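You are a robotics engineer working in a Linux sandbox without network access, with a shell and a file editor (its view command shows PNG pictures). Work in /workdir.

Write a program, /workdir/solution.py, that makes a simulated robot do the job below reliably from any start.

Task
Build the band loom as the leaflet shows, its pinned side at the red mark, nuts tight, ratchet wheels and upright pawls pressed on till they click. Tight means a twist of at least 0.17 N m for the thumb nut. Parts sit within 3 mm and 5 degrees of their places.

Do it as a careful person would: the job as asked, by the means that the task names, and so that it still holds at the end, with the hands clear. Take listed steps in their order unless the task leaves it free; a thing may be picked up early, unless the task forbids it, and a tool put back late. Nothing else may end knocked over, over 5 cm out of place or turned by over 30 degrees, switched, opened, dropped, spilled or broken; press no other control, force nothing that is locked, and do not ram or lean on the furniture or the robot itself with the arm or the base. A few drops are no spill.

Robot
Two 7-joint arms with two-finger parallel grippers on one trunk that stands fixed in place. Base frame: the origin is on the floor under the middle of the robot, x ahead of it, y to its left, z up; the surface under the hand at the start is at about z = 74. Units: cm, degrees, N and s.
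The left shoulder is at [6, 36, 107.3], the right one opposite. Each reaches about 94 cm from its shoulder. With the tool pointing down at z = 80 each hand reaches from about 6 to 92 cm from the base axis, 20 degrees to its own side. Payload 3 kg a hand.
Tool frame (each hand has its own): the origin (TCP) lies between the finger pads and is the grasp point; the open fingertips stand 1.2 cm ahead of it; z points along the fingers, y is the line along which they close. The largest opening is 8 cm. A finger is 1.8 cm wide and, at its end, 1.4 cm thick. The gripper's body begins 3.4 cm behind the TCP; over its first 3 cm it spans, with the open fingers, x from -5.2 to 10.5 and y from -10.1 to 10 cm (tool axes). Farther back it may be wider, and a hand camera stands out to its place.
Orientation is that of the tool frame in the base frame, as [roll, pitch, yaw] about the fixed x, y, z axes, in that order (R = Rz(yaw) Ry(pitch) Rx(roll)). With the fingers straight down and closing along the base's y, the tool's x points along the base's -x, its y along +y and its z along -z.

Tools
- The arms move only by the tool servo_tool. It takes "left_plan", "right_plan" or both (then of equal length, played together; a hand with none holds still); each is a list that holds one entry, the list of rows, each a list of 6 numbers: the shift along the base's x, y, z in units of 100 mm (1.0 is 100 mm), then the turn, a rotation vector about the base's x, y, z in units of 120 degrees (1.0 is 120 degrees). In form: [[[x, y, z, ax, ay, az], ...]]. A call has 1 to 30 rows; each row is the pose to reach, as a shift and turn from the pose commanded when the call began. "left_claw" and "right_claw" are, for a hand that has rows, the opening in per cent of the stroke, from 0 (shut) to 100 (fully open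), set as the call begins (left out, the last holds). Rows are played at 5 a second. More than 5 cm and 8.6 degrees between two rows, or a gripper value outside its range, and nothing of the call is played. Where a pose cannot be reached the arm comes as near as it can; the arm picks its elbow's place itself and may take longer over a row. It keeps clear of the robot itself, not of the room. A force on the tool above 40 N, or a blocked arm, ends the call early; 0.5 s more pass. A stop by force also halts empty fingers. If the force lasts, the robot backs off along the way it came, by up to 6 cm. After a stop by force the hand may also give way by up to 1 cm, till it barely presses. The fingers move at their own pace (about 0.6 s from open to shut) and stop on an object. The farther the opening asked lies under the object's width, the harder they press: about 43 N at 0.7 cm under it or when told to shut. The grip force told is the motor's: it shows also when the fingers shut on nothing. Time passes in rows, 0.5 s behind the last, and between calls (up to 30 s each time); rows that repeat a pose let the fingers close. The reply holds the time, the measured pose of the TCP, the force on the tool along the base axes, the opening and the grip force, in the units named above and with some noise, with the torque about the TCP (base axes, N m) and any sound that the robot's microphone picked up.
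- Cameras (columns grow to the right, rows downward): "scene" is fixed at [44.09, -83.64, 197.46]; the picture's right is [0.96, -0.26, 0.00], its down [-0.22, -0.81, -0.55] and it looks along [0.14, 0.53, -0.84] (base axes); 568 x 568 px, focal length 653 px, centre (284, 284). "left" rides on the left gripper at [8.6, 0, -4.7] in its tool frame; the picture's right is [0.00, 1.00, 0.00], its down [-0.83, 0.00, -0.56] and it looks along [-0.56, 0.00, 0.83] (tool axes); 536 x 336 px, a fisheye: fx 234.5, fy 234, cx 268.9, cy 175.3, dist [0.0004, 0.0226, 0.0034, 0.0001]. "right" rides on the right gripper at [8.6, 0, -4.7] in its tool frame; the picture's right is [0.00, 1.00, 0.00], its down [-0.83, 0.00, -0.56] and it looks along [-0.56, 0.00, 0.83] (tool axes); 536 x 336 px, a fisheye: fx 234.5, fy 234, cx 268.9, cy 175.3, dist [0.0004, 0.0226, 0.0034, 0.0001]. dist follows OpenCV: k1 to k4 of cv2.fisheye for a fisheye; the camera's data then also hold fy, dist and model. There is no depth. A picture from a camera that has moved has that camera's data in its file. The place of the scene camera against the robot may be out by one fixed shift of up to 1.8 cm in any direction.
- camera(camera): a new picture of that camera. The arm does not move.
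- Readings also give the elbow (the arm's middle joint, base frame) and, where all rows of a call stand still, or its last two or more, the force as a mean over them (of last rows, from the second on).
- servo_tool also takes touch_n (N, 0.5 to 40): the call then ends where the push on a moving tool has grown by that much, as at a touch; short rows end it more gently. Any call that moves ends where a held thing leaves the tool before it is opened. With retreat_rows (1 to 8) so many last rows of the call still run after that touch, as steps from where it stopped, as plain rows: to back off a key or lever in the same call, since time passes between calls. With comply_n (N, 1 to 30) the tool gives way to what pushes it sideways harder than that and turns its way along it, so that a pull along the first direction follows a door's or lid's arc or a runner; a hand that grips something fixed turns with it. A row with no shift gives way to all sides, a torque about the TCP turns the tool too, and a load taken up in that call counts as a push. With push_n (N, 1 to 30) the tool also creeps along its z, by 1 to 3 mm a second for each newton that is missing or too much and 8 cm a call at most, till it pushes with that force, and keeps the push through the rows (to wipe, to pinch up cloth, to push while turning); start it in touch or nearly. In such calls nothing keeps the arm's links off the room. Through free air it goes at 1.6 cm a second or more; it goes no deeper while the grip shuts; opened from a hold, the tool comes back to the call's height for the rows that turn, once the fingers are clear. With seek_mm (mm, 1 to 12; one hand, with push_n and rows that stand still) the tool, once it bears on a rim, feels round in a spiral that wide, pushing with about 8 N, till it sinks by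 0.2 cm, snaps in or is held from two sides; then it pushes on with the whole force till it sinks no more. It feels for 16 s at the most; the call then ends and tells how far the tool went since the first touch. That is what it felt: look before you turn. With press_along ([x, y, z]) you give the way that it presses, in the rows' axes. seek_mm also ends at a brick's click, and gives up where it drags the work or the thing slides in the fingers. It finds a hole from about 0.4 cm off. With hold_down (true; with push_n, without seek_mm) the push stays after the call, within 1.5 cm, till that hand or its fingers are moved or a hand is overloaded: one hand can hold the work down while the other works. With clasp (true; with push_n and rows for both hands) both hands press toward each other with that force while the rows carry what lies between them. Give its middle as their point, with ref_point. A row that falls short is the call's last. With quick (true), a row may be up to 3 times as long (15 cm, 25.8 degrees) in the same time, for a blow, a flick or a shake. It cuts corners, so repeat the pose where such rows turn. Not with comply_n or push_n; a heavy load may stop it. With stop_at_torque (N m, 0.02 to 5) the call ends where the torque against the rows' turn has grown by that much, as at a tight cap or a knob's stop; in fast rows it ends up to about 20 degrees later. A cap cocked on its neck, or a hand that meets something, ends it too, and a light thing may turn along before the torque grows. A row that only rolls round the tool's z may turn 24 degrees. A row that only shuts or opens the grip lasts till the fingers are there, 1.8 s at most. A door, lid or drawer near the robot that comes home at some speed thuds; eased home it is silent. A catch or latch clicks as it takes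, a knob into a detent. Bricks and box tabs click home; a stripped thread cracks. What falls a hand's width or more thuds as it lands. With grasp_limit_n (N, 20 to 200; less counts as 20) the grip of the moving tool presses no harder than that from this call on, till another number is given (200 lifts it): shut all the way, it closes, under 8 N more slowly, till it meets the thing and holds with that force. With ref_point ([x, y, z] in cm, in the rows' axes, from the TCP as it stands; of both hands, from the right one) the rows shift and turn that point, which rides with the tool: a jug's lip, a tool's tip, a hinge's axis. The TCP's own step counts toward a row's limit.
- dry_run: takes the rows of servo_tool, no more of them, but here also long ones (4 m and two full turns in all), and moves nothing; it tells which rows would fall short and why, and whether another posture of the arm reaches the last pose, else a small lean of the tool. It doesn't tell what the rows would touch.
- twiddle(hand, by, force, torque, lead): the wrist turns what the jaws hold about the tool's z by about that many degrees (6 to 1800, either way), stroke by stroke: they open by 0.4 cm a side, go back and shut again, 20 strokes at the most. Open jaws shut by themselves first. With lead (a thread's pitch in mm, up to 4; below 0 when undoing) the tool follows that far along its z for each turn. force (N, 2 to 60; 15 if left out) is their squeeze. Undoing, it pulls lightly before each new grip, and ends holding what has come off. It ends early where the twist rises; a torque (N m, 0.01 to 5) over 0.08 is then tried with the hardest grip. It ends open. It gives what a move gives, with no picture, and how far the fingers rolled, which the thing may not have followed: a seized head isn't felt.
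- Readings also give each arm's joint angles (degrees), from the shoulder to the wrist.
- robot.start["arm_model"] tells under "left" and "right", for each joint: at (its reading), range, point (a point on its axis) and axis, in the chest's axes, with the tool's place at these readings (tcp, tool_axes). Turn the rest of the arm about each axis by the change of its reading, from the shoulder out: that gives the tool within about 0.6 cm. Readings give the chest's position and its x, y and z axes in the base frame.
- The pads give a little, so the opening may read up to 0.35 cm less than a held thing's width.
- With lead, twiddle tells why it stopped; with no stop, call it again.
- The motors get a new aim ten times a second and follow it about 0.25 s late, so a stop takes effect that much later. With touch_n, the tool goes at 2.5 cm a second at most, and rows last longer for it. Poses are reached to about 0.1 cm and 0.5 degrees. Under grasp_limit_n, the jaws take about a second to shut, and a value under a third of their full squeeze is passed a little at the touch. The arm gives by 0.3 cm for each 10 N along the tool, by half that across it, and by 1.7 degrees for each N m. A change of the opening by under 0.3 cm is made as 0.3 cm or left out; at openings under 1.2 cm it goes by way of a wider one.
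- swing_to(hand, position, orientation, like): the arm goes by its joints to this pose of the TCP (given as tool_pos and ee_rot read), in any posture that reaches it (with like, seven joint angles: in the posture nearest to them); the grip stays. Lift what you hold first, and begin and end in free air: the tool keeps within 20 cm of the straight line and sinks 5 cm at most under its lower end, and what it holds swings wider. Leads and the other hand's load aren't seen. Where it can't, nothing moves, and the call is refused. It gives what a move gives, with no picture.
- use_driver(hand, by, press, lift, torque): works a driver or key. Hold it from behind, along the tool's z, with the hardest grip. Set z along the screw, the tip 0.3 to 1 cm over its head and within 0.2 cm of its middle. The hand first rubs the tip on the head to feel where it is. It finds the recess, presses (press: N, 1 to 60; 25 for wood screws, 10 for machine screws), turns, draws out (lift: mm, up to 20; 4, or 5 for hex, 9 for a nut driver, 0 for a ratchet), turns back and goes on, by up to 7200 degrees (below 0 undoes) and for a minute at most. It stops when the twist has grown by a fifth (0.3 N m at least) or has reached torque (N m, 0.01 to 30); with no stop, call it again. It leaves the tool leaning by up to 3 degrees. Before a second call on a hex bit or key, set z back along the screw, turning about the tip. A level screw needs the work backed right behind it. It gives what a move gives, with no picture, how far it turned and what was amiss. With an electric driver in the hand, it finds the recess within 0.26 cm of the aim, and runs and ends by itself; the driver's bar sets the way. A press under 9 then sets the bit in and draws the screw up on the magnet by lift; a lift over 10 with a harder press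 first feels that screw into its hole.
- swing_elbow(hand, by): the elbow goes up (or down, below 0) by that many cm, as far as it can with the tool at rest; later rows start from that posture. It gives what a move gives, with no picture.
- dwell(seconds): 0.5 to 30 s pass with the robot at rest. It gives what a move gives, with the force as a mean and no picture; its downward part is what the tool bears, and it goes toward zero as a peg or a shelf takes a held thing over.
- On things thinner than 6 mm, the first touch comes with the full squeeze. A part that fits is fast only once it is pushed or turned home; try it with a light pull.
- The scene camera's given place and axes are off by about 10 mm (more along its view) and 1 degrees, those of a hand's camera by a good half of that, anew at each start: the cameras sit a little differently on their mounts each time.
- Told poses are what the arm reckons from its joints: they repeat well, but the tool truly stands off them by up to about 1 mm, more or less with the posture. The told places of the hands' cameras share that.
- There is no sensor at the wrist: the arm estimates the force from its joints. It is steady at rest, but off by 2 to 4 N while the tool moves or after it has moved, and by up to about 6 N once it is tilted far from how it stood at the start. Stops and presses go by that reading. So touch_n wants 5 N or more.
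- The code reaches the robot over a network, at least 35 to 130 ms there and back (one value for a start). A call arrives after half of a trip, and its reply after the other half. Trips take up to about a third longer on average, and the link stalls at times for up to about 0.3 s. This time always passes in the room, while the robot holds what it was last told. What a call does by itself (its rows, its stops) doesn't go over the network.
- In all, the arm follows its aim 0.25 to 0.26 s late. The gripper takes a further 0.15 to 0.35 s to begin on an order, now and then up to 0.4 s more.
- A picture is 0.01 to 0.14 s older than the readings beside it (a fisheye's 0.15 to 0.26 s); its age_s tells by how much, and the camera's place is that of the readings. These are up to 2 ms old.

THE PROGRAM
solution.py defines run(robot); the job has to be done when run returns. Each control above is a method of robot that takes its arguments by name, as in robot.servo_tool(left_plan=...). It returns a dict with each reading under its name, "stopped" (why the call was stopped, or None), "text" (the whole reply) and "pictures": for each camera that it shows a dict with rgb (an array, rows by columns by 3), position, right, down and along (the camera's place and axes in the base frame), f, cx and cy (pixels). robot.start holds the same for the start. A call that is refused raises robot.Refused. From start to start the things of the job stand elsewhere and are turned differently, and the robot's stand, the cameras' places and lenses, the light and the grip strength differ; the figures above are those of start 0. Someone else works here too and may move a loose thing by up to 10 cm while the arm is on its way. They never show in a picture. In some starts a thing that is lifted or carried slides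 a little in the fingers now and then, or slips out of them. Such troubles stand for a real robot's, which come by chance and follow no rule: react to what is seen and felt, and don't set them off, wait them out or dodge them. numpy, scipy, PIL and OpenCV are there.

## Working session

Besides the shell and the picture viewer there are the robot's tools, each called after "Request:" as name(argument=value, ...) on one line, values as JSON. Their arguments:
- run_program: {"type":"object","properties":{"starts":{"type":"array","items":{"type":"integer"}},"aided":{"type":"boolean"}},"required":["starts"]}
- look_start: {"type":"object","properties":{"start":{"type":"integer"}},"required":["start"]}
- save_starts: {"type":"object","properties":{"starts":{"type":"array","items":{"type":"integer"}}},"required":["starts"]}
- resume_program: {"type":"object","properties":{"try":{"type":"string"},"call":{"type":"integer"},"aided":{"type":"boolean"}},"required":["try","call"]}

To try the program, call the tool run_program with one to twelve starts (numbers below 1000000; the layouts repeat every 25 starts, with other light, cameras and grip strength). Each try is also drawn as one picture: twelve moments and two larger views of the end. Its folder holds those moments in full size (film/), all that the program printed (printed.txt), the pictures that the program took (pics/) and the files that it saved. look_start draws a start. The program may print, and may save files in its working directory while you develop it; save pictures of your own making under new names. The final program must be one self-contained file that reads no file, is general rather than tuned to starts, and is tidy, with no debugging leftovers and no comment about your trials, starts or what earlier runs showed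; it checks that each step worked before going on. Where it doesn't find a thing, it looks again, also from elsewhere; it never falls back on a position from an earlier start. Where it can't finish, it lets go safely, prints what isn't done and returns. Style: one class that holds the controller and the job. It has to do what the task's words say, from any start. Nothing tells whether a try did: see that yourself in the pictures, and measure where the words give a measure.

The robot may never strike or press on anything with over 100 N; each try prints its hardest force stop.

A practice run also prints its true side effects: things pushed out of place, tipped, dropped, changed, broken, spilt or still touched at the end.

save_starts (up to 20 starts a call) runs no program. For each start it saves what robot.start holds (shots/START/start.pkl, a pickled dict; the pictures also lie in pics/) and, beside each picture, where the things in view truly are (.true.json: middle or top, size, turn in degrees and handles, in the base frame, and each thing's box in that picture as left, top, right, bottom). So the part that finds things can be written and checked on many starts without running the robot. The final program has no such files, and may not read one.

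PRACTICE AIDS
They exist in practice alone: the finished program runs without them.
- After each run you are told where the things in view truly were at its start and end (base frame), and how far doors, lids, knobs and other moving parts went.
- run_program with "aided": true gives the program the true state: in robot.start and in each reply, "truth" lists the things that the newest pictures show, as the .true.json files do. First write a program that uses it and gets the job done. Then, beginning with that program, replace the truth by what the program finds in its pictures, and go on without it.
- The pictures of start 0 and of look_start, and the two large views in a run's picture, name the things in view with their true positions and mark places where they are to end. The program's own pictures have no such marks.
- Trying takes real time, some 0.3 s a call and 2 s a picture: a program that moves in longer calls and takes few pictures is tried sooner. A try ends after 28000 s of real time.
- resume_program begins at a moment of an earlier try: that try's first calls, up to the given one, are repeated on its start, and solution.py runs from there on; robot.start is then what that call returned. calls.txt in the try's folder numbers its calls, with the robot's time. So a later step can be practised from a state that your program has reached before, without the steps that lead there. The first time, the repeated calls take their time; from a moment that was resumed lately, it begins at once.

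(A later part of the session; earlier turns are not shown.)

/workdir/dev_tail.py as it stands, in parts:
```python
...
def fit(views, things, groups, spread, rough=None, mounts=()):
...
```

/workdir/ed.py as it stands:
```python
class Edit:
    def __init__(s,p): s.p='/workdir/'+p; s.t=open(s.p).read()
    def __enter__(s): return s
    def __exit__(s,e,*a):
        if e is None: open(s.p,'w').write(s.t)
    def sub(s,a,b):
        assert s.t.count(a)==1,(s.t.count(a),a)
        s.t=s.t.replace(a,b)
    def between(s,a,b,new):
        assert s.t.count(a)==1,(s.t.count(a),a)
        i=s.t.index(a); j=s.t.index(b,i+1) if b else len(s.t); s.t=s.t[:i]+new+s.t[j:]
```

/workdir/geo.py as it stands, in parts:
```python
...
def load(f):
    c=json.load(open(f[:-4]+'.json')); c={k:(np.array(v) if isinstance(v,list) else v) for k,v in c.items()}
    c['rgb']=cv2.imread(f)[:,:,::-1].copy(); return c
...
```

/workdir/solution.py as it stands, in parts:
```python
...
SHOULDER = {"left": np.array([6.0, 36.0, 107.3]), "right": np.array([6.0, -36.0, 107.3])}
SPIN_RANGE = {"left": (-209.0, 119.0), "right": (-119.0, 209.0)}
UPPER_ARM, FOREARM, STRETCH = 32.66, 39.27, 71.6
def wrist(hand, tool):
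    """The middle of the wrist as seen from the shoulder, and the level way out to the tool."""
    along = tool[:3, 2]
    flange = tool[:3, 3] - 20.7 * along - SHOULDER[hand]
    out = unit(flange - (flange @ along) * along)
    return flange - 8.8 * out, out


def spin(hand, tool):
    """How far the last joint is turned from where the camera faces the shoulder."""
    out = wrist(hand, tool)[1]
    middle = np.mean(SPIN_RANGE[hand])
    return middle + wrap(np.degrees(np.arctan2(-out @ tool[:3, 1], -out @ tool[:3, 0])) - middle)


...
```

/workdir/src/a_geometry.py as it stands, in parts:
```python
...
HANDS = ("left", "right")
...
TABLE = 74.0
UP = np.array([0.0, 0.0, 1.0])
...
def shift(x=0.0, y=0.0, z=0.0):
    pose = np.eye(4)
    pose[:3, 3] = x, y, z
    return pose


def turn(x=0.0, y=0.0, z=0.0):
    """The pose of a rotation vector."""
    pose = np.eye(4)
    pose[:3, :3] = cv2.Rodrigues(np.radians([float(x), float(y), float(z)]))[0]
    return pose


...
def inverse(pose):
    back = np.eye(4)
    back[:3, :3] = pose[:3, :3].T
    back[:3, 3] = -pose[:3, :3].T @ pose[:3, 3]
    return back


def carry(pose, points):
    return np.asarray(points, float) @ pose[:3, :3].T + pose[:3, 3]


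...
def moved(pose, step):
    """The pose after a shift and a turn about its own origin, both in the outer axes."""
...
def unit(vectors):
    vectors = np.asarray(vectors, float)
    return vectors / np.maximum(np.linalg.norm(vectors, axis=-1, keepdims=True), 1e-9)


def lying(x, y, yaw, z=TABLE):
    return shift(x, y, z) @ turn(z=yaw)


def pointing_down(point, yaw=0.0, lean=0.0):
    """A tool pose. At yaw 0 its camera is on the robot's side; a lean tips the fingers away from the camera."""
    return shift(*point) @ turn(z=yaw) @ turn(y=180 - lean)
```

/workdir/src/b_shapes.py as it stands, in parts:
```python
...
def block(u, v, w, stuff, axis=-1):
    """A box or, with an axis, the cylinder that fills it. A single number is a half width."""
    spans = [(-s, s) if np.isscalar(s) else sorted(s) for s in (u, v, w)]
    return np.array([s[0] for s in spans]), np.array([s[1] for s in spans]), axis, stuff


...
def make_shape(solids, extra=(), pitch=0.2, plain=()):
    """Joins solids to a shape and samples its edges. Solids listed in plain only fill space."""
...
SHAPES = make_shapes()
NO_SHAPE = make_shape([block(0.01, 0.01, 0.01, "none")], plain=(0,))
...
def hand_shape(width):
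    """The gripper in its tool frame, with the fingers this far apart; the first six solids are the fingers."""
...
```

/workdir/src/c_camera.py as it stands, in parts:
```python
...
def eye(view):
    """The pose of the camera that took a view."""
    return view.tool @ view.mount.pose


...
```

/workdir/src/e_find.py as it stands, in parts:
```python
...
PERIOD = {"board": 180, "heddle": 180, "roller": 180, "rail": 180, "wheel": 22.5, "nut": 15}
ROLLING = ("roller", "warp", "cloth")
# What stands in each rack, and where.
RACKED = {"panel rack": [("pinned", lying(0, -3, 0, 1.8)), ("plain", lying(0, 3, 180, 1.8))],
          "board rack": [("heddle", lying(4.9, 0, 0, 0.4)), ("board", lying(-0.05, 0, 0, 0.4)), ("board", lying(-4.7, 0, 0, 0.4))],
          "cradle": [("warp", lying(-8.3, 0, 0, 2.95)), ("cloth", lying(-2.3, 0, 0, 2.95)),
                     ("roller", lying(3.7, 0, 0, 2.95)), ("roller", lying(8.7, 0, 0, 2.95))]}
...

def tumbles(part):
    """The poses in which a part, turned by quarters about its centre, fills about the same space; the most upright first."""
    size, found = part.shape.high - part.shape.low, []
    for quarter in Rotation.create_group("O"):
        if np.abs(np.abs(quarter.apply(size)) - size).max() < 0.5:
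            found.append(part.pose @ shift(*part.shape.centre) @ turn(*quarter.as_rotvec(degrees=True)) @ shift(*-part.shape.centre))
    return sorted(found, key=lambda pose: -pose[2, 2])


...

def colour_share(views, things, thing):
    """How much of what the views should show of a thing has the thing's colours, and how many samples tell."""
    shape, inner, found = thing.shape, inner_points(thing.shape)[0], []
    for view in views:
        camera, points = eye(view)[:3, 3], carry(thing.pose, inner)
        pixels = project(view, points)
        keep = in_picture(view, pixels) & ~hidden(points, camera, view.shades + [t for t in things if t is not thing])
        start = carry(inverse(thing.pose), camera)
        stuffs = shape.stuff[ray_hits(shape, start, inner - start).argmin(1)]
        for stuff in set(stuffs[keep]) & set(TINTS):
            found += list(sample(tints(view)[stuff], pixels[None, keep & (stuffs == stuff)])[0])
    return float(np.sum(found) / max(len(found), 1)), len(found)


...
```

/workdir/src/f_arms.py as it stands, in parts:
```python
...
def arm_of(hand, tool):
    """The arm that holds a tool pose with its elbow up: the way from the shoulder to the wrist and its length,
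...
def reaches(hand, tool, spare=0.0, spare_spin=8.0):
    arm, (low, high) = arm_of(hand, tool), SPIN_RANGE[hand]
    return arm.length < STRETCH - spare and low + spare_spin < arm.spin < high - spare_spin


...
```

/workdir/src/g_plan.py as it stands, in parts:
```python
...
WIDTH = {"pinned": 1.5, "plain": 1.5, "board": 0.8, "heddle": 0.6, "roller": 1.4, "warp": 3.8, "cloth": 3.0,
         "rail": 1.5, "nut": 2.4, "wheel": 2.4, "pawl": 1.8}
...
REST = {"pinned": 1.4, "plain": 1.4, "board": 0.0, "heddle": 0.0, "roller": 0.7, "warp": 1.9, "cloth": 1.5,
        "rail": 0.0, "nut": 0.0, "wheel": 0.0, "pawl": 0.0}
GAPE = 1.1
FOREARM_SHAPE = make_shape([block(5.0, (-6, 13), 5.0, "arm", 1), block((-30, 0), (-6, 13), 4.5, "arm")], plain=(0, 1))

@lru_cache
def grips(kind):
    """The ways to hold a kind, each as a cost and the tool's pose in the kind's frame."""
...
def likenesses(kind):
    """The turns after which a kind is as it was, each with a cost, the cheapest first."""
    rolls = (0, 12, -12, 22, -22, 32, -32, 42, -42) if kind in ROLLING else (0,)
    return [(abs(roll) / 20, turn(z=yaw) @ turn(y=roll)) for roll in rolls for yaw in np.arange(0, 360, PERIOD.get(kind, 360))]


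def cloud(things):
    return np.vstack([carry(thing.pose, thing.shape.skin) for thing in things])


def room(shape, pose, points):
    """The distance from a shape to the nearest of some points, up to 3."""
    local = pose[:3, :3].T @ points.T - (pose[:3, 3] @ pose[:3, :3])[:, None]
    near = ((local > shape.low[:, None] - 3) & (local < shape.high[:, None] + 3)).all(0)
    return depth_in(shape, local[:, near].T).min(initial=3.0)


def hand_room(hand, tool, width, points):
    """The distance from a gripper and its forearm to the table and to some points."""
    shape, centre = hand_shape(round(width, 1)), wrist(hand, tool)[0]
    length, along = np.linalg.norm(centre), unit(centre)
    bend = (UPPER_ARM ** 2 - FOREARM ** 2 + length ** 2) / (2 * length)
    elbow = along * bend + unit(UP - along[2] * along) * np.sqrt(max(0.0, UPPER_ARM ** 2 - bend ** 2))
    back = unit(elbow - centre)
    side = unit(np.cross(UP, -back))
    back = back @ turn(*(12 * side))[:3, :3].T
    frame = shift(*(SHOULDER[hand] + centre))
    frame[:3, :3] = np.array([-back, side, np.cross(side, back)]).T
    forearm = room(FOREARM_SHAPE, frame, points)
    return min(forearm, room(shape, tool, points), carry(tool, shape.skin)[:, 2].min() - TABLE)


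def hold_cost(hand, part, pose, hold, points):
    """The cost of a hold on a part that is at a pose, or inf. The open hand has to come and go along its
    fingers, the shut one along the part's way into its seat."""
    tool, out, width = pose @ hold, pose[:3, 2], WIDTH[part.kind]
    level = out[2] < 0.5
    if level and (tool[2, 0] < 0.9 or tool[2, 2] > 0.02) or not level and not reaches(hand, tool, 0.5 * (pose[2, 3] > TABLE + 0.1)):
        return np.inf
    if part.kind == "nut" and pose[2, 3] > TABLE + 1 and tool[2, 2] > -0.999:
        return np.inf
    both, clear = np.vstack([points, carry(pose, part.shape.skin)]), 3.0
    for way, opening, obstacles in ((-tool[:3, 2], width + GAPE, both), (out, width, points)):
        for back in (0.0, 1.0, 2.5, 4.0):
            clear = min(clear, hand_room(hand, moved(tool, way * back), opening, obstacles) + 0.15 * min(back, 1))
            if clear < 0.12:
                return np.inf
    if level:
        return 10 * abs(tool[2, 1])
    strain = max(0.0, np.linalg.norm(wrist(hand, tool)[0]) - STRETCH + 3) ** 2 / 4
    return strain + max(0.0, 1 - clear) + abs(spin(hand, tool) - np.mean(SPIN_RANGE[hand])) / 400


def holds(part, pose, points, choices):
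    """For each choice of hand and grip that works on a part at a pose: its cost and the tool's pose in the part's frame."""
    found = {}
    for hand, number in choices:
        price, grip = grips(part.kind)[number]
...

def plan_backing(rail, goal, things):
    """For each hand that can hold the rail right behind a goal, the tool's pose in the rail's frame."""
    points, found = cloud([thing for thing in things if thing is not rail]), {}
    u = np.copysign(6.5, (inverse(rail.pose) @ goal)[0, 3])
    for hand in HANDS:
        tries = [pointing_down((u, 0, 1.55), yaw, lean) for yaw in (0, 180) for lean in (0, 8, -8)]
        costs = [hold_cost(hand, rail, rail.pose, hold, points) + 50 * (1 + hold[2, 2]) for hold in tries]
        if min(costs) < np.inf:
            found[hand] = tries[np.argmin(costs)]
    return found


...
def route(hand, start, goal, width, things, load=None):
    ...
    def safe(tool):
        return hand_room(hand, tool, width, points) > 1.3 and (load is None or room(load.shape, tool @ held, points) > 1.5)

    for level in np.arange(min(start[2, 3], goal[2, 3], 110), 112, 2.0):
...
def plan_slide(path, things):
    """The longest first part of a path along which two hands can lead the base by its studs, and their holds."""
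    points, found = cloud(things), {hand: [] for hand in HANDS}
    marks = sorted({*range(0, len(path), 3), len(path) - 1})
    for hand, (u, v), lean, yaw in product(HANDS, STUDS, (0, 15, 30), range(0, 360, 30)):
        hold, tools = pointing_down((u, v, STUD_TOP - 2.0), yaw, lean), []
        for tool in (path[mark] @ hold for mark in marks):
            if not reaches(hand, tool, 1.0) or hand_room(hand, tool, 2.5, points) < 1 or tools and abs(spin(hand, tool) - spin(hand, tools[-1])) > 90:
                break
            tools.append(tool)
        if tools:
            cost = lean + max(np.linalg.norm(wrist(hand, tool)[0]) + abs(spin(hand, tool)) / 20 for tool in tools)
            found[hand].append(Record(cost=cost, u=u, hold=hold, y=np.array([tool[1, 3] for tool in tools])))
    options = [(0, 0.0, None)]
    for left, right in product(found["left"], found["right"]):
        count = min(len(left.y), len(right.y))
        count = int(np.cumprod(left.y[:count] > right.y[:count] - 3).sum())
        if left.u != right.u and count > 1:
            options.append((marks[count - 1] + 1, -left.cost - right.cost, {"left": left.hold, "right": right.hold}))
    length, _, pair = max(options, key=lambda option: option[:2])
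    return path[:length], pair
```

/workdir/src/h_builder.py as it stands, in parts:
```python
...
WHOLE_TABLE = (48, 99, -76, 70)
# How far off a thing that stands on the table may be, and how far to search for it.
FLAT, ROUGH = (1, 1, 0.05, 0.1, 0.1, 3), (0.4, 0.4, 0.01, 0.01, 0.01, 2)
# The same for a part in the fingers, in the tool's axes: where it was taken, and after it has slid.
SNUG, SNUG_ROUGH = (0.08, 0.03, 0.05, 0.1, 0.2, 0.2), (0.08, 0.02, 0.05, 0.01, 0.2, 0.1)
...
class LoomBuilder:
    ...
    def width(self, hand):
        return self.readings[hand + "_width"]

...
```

```bash
cd /workdir && python3 - <<'E'
from ed import Edit
with Edit('src/e_find.py') as e:
    e.between('def tumbles(part):','def colour_share(','''def attitudes(part):
    """Poses in which a part fills about the space that it fills now, each with whether it lies flat on the table."""
    shape, found = part.shape, []
    space = cKDTree(carry(part.pose, shape.skin))
    for quarter, flat in product(Rotation.create_group("O").as_rotvec(degrees=True), (True, False)):
        pose = part.pose @ shift(*shape.centre) @ turn(*quarter)
        if flat:
            axis = np.abs(pose[2, :3]).argmax()
            tilt = Rotation.align_vectors([UP], [pose[:3, axis] * np.sign(pose[2, axis])])[0]
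            pose = moved(pose, np.append(np.zeros(3), tilt.as_rotvec(degrees=True)))
        pose = pose @ shift(*-shape.centre)
        pose = moved(pose, UP * flat * (TABLE - carry(pose, shape.skin)[:, 2].min()))
        if space.query(carry(pose, shape.skin))[0].mean() < 0.75:
            found.append((pose, flat))
    return found


def fit_fallen(views, things, part):
    """Fits a part that may lie in any attitude near its pose. Where in doubt, it lies flat and upright.
    Gives the share of its edges that were found."""
    tries = []
    for part.pose, flat in attitudes(part):
        group = [Record(shape=NO_SHAPE, pose=shift(*carry(part.pose, part.shape.centre))), part]
        found = fit(views, things, [group], *((FLAT, ROUGH) if flat else (ADRIFT, ADRIFT_ROUGH)))[0]
        merit = found.share + 0.5 * colour_share(views, things, part)[0] + 0.08 * flat + 0.05 * part.pose[2, 2]
        tries.append((merit, found.share, part.pose))
    _, share, part.pose = max(tries, key=lambda entry: entry[0])
    if part.kind in ROLLING:
        part.pose = part.pose @ turn(y=np.degrees(np.arctan2(part.pose[2, 0], part.pose[2, 2])))
    return share


''')
    e.sub('''ROLLING = ("roller", "warp", "cloth")
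''','''ROLLING = ("roller", "warp", "cloth")
# How far off a thing that stands on the table may be, and how far to search for it; the same for one that lies anyhow.
FLAT, ROUGH = (1, 1, 0.05, 0.1, 0.1, 3), (0.4, 0.4, 0.01, 0.01, 0.01, 2)
ADRIFT, ADRIFT_ROUGH = (0.4, 0.4, 0.4, 8, 8, 8), (0.25, 0.25, 0.25, 3, 3, 3)
''')
with Edit('src/h_builder.py') as e:
    e.sub('''# How far off a thing that stands on the table may be, and how far to search for it.
FLAT, ROUGH = (1, 1, 0.05, 0.1, 0.1, 3), (0.4, 0.4, 0.01, 0.01, 0.01, 2)
# The same for a part in the fingers, in the tool's axes: where it was taken, and after it has slid.''','''# How far off a part in the fingers may be and how far to search, in the tool's axes: as taken, and after it has slid.''')

with Edit('src/g_plan.py') as e:
    e.between('GAPE = 1.1','@lru_cache\ndef likenesses','''# The blocks by which a fallen part can be pinched: middle, half sizes and the axes along which the fingers may close.
PANEL_BLOCKS = [((0, 0, 4.25), (13.5, 0.75, 4.25), (1,))] + [((u, 0, -0.7), (2, 0.75, 0.7), (0,)) for u in (-8, 8)]
BLOCKS = {"pinned": PANEL_BLOCKS, "plain": PANEL_BLOCKS, "board": [((0, 0, 2.5), (0.4, 4.45, 2.5), (0, 2))],
          "heddle": [((0, 0, 4.15), (0.3, 4.45, 4.15), (0,)), ((0, 0, 11.2), (0.3, 3.85, 2.9), (0, 1))],
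          "roller": [((0, 0, 0), (0.7, 3.9, 0.7), (0,))], "warp": [((0, 0, 0), (1.9, 3, 1.9), (0,))],
          "cloth": [((0, 0, 0), (1.5, 3, 1.5), (0,))], "rail": [((0, 0, 0.6), (13.5, 0.75, 0.6), (1, 2))],
          "nut": [((0, 0, 0.6), (1.2, 1.2, 0.6), (1, 2))], "pawl": [((0, 0, 0.6), (0.9, 0.9, 0.6), (1, 2))],
          "wheel": [((0, 0, 1.55), (1.18, 1.18, 0.75), (1,)), ((0, 0, 0.4), (1.2, 2.35, 0.4), (1,))]}
# How much wider than a part the fingers open as a rule, and in a tight spot; their widest opening.
GAPE, TIGHT_GAPE, OPEN = 1.1, 0.7, 8.0
FOREARM_SHAPE = make_shape([block(5.0, (-6, 13), 5.0, "arm", 1), block((-30, 0), (-6, 13), 4.5, "arm")], plain=(0, 1))


def fingertip_depth(lean):
    return 1.2 * np.cos(np.radians(lean)) + 0.9 * abs(np.sin(np.radians(lean)))


def usual_grips(kind):
    """The ways to hold a kind that stands upright, each as a cost and the tool's pose in the kind's frame."""
    def over(point, yaws, leans, cost=0.0, floor=None):
        for yaw, lean in product(yaws, leans):
            height = point[2] if floor is None else floor + fingertip_depth(lean)
            yield cost + abs(lean) / 10, pointing_down((point[0], point[1], height), yaw, lean)

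    if kind in ("pinned", "plain"):
        options = [over((u, 0, 7.3), (0, 180), (0, 7, 14, -7, -14, -25, -35), abs(u) / 2) for u in (0, 2, -2, 6.8, -6.8)]
    elif kind == "board":
        options = [over((0, 0, 4.9), (90, -90), (0, 8, -8)), over((0, -4.2, 4.6), (-90,), (-35, -45)),
                   over((0, -4.2, 4.6), (90,), (33, 40))]
    elif kind == "heddle":
        options = [over((0, 0, 14.3), (90, -90), (0, 8, 16, 24, -12, -24, -36))]
    elif kind in ROLLING:
        options = [over((0, v, max(0.3, 1.45 - REST[kind])), (90, -90), (0, 10, -10, -20, -30), abs(v) / 2) for v in (0, 1.2, -1.2)]
    elif kind == "rail":
        options = [over((u, 0, 0), (0, 180), (0, 8, -10, -20), abs(u) / 8, 0.3) for u in (0, 3, -3, 6.5, -6.5)]
    elif kind == "nut":
        options = [over((0, 0, 0), (0,), (0, 10, 20, -15, -30), 0, 0.25)]
    elif kind == "wheel":
        options = [over((0, 0, 0), (0,), (0, 10, 18, -15, -25), 0, 0.95), over((0.9, 0, 0), (0,), (-26, -30, -33, -36, -40), 1, 1.2)]
    else:
        options = [over((-0.5, 0, 0), (180, 0), (0, 10, 18, -15, -30), 0, 0.3)]
    return [option for group in options for option in group]


def pinches(kind):
    """Ways to hold a kind that lies anyhow, from every side of its blocks: cost, the tool's pose and the width."""
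    for middle, half, axes in BLOCKS[kind]:
        for closing, facing, side in product(axes, range(3), (1, -1)):
            if facing == closing:
                continue
            face, span = shift(*middle), half[3 - closing - facing]
            face[:3, 1:3] = np.eye(3)[:, [closing, facing]] * (1, side)
            face[:3, 0] = np.cross(face[:3, 1], face[:3, 2])
            floor = max(0.2 - half[facing], half[facing] - 2.8)
            offsets = np.linspace(0.7 - span, span - 0.7, 3 + 2 * int(span / 4)) if span > 1.3 else (0.0,)
            for offset, yaw, lean in product(offsets, (0, 180), (0, 14, -14, 27, -27, 42, -42)):
                back = (fingertip_depth(lean) - 0.5) / np.cos(np.radians(lean))
                hold = face @ pointing_down((offset, 0, floor + 0.5), yaw, lean) @ shift(z=-back)
                yield 4 + abs(lean) / 10 + np.linalg.norm(hold[:3, 3] - SHAPES[kind].centre) / 3, hold, 2 * half[closing]


@lru_cache
def grips(kind):
    """All ways to hold a kind."""
    return ([Record(cost=cost, hold=hold, width=WIDTH[kind], gape=GAPE, usual=True) for cost, hold in usual_grips(kind)]
            + [Record(cost=cost, hold=hold, width=width, gape=TIGHT_GAPE, usual=False) for cost, hold, width in pinches(kind)])


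''')
    e.between('def hand_room(','def plan_backing(','''def hand_room(hand, tool, width, points):
    """The distance from a gripper and its forearm to the table and to some points."""
    shape, arm = hand_shape(round(width, 1)), arm_of(hand, tool)
    frame, side = shift(*(SHOULDER[hand] + arm.way * arm.length)), unit(np.cross(UP, arm.forearm))
    frame[:3, :3] = np.array([arm.forearm, side, np.cross(arm.forearm, side)]).T
    return min(room(FOREARM_SHAPE, frame, points), room(shape, tool, points), carry(tool, shape.skin)[:, 2].min() - TABLE)


def hold_cost(hand, part, pose, hold, points, grip=None):
    """The cost of a hold on a part that is at a pose, or inf. The open hand has to come and go along its
    fingers, the shut one along the part's way in: from the front into a level seat, else from above."""
    tool, grip = pose @ hold, grip or grips(part.kind)[0]
    level = abs(pose[2, 2]) < 0.5 and pose is not part.pose
    if level and (tool[2, 0] < 0.9 or tool[2, 2] > 0.02):
        return np.inf
    if not level and (tool[2, 2] > -0.55 or not reaches(hand, tool, 0.5 * (pose[2, 3] > TABLE + 0.1))):
        return np.inf
    if part.kind == "nut" and pose is not part.pose and pose[2, 3] > TABLE + 1 and tool[2, 2] > -0.999:
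        return np.inf
    both, clear = np.vstack([points, carry(pose, part.shape.skin)]), 3.0
    for way, opening, obstacles in ((-tool[:3, 2], min(grip.width + grip.gape, OPEN), both), (pose[:3, 2] if level else UP, grip.width, points)):
        for back in (0.0, 1.0, 2.5, 4.0):
            clear = min(clear, hand_room(hand, moved(tool, way * back), opening, obstacles) + 0.15 * min(back, 1))
            if clear < 0.12:
                return np.inf
    if level:
        return 10 * abs(tool[2, 1])
    arm = arm_of(hand, tool)
    return max(0.0, arm.length - STRETCH + 3) ** 2 / 4 + max(0.0, 1 - clear) + abs(arm.spin - np.mean(SPIN_RANGE[hand])) / 400


def choices_for(kind, hands=HANDS, usual=True):
    """Pairs of a hand and the number of a grip: the usual grips, or all."""
    return [(hand, number) for hand in hands for number, grip in enumerate(grips(kind)) if grip.usual or not usual]


def holds(part, pose, points, choices):
    """For each choice of hand and grip that works on a part at a pose: its cost and the tool's pose in the part's frame."""
    found = {}
    for hand, number in choices:
        grip, best = grips(part.kind)[number], np.inf
        for cost, likeness in likenesses(part.kind):
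            if cost < best:
                cost += hold_cost(hand, part, pose, likeness @ grip.hold, points, grip)
                if cost < best:
                    best = cost
                    found[hand, number] = Record(hand=hand, cost=cost + grip.cost / 2, hold=likeness @ grip.hold, width=grip.width)
    return found


def cheapest(taking, leaving, goal):
    """The best carry that is among both sets of holds, or None."""
    shared = [Record(take=taking[key], leave=leaving[key], goal=goal, cost=taking[key].cost + leaving[key].cost, first=None)
              for key in leaving if key in taking]
    return min(shared, key=lambda plan: plan.cost, default=None)


def by_rest(part, points, taking, wanted, rests):
    """The best carry to one of the first rests where the part can be taken anew in one of the wanted ways, or None."""
    upright = [key for key, take in taking.items() if take.hold[2, 2] < -0.55]
    upright, relays = sorted(upright, key=lambda key: (not grips(part.kind)[key[1]].usual, taking[key].cost))[:60], []
    for rest in rests if upright else ():
        onward = [hold.cost for hold in holds(part, rest, points, wanted).values()]
        plan = onward and cheapest(taking, holds(part, rest, points, upright), rest)
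        if plan:
            plan.cost += min(onward) + 10
            relays.append(plan)
        if len(relays) == 4:
            break
    return min(relays, key=lambda plan: plan.cost, default=None)


def meeting(part, pair, points):
    """The pose in the air in which two hands, each leaning in from its own side, can both hold a part; or None."""
    left, right = (pair[hand] for hand in HANDS)
    down = unit(left[:3, 2] + right[:3, 2])
    across = left[:3, 3] - right[:3, 3] - 20 * (left[:3, 2] - right[:3, 2])
    across = unit(across - (across @ down) * down)
    frame = shift(*(left[:3, 3] + right[:3, 3]) / 2)
    frame[:3, :3] = np.array([np.cross(down, across), across, -down]).T
    for height, yaw in product(range(96, 114, 4), (0, 20, -20)):
        pose = lying(60, 0, yaw, height) @ inverse(frame)
        if room(part.shape, pose, points) > 2.9 and all(
                reaches(hand, pose @ hold, 2, 25) and hand_room(hand, pose @ hold, OPEN, points) > 2.9 for hand, hold in pair.items()):
            return pose
    return None


def by_passing(part, points, taking, leaving, goal):
    """The best carry in which one hand takes the part and the other takes it over in the air, or None."""
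    def apart(first, second):
        clear = 1.0
        for mover, still in ((first, second), (second, first)):
            obstacles = carry(still.hold, hand_shape(round(still.width, 1)).skin)
            for back in (0.0, 2.0, 5.0):
                clear = min(clear, room(hand_shape(round(min(mover.width + GAPE, OPEN), 1)), mover.hold @ shift(z=-back), obstacles))
                if clear < 0.25:
                    return clear
        return clear

    pairs = []
    for first, leave, (cost, likeness) in product(taking.values(), leaving.values(), likenesses(part.kind)):
        if first.hand != leave.hand:
            take = Record(hand=leave.hand, hold=likeness @ leave.hold, width=leave.width)
            between = first.hold[:3, 3] - take.hold[:3, 3] - 8 * (first.hold[:3, 2] - take.hold[:3, 2])
            if between @ between > 8 ** 2:
                pairs.append((first.cost + leave.cost + cost + 40 / np.sqrt(between @ between), first, take, leave))
    best = None
    for cost, first, take, leave in sorted(pairs, key=lambda pair: pair[0]):
        if best and cost > best.cost:
            break
        clear = apart(first, take)
        if clear >= 0.25 and (best is None or cost + 4 * (1 - clear) < best.cost):
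            air = meeting(part, {first.hand: first.hold, take.hand: take.hold}, points)
            if air is not None:
                best = Record(take=take, leave=leave, goal=goal, cost=cost + 4 * (1 - clear),
                              first=Record(take=first, leave=first, goal=air))
    return best


def plan_carry(part, goals, things, rests=(), hands=HANDS):
    """The next carry that brings a part toward the first of some goals that can be had, or None. If no single grip
    serves at both ends, the part is taken anew from a rest on the table, or passed from hand to hand. Rails and boards
    always go to a rest after that, since their place in the fingers is hard to see."""
    points, leaving = cloud([thing for thing in things if thing is not part]), {}
    taking = holds(part, part.pose, points, choices_for(part.kind))
    for place in goals:
        found = holds(part, place, points, choices_for(part.kind, hands))
        plan = cheapest(taking, found, place)
        if plan:
            return plan
        if found and not leaving:
            goal, leaving = place, found
    if not leaving:
        return None
    rests, serving = list(rests), sorted(leaving, key=lambda choice: leaving[choice].cost)[:6]
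    plan = by_rest(part, points, taking, serving, rests)
    if plan:
        return plan
    taking = holds(part, part.pose, points, choices_for(part.kind, usual=False))
    plan = by_rest(part, points, taking, serving, rests)
    if not plan and part.kind not in ("rail", "board"):
        plan = by_passing(part, points, taking, leaving, goal)
    for rest in islice((rest for rest in rests if holds(part, rest, points, serving)), 0, 12, 3):
        plan = plan or by_passing(part, points, taking, holds(part, rest, points, choices_for(part.kind)), rest)
    if plan:
        plan.cost += 20
    return plan


''')
    e.sub('''hand_room(hand, tool, width, points) > 1.3 and (load is None or room(load.shape, tool @ held, points) > 1.5)''',
     '''hand_room(hand, tool, width, points) > 1.3 and (
            load is None or min(room(load.shape, tool @ held, points), carry(tool @ held, load.shape.skin)[:, 2].min() - TABLE + 0.5) > 1.5)''')
    e.sub('abs(spin(hand, tool) - spin(hand, tools[-1])) > 90','abs(arm_of(hand, tool).spin - arm_of(hand, tools[-1]).spin) > 90')
    e.sub('max(np.linalg.norm(wrist(hand, tool)[0]) + abs(spin(hand, tool)) / 20 for tool in tools)','max(arm.length + abs(arm.spin) / 20 for arm in (arm_of(hand, tool) for tool in tools))')
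E
grep -n "spin(\|wrist(" src/*.py; grep -h "stop=" runs/0[23]*/log.txt | grep -o " w[0-9.]*$" | sort | uniq -c | awk '{printf "%s:%s ",$2,$1}'
```

```text
src/h_builder.py:445:        if spin(hand, self.aim[hand]) < high - 10:
src/h_builder.py:447:            if not self.play({hand: rolls(spin(hand, self.aim[hand]), high)}, rest=1):
src/h_builder.py:454:        nut.pose = nut.pose @ shift(z=-min(self.nut_height(nut), PITCH * (high - spin(hand, self.tool(hand))) / 360))
w0.00:11 w0.61:2 w0.65:1 w0.70:1 w0.72:10 w0.73:5 w0.74:5 w0.81:1 w1.13:4 w1.25:2 w1.26:25 w1.27:1 w1.28:1 w1.42:4 w1.43:12 w1.44:26 w1.49:2 w1.50:4 w1.62:6 w1.63:24 w1.68:1 w1.69:8 w1.70:7 w1.71:34 w1.72:21 w1.73:2 w1.74:43 w1.75:24 w2.25:3 w2.26:3 w2.28:2 w2.30:1 w2.32:2 w2.36:8 w2.37:39 w2.38:7 w2.39:6 w2.40:25 w2.41:6 w2.42:5 w2.43:8 w2.44:3 w2.48:1 w2.60:3 w2.62:6 w2.88:7 w2.90:4 w2.91:2 w2.93:3 w2.94:1 w3.45:2 w3.46:1 w3.50:1 w3.69:2 w3.70:2 w3.72:2 w3.76:8 w3.77:4 w3.78:15 w3.79:1 w3.80:2 w3.81:6 w3.84:3 
```

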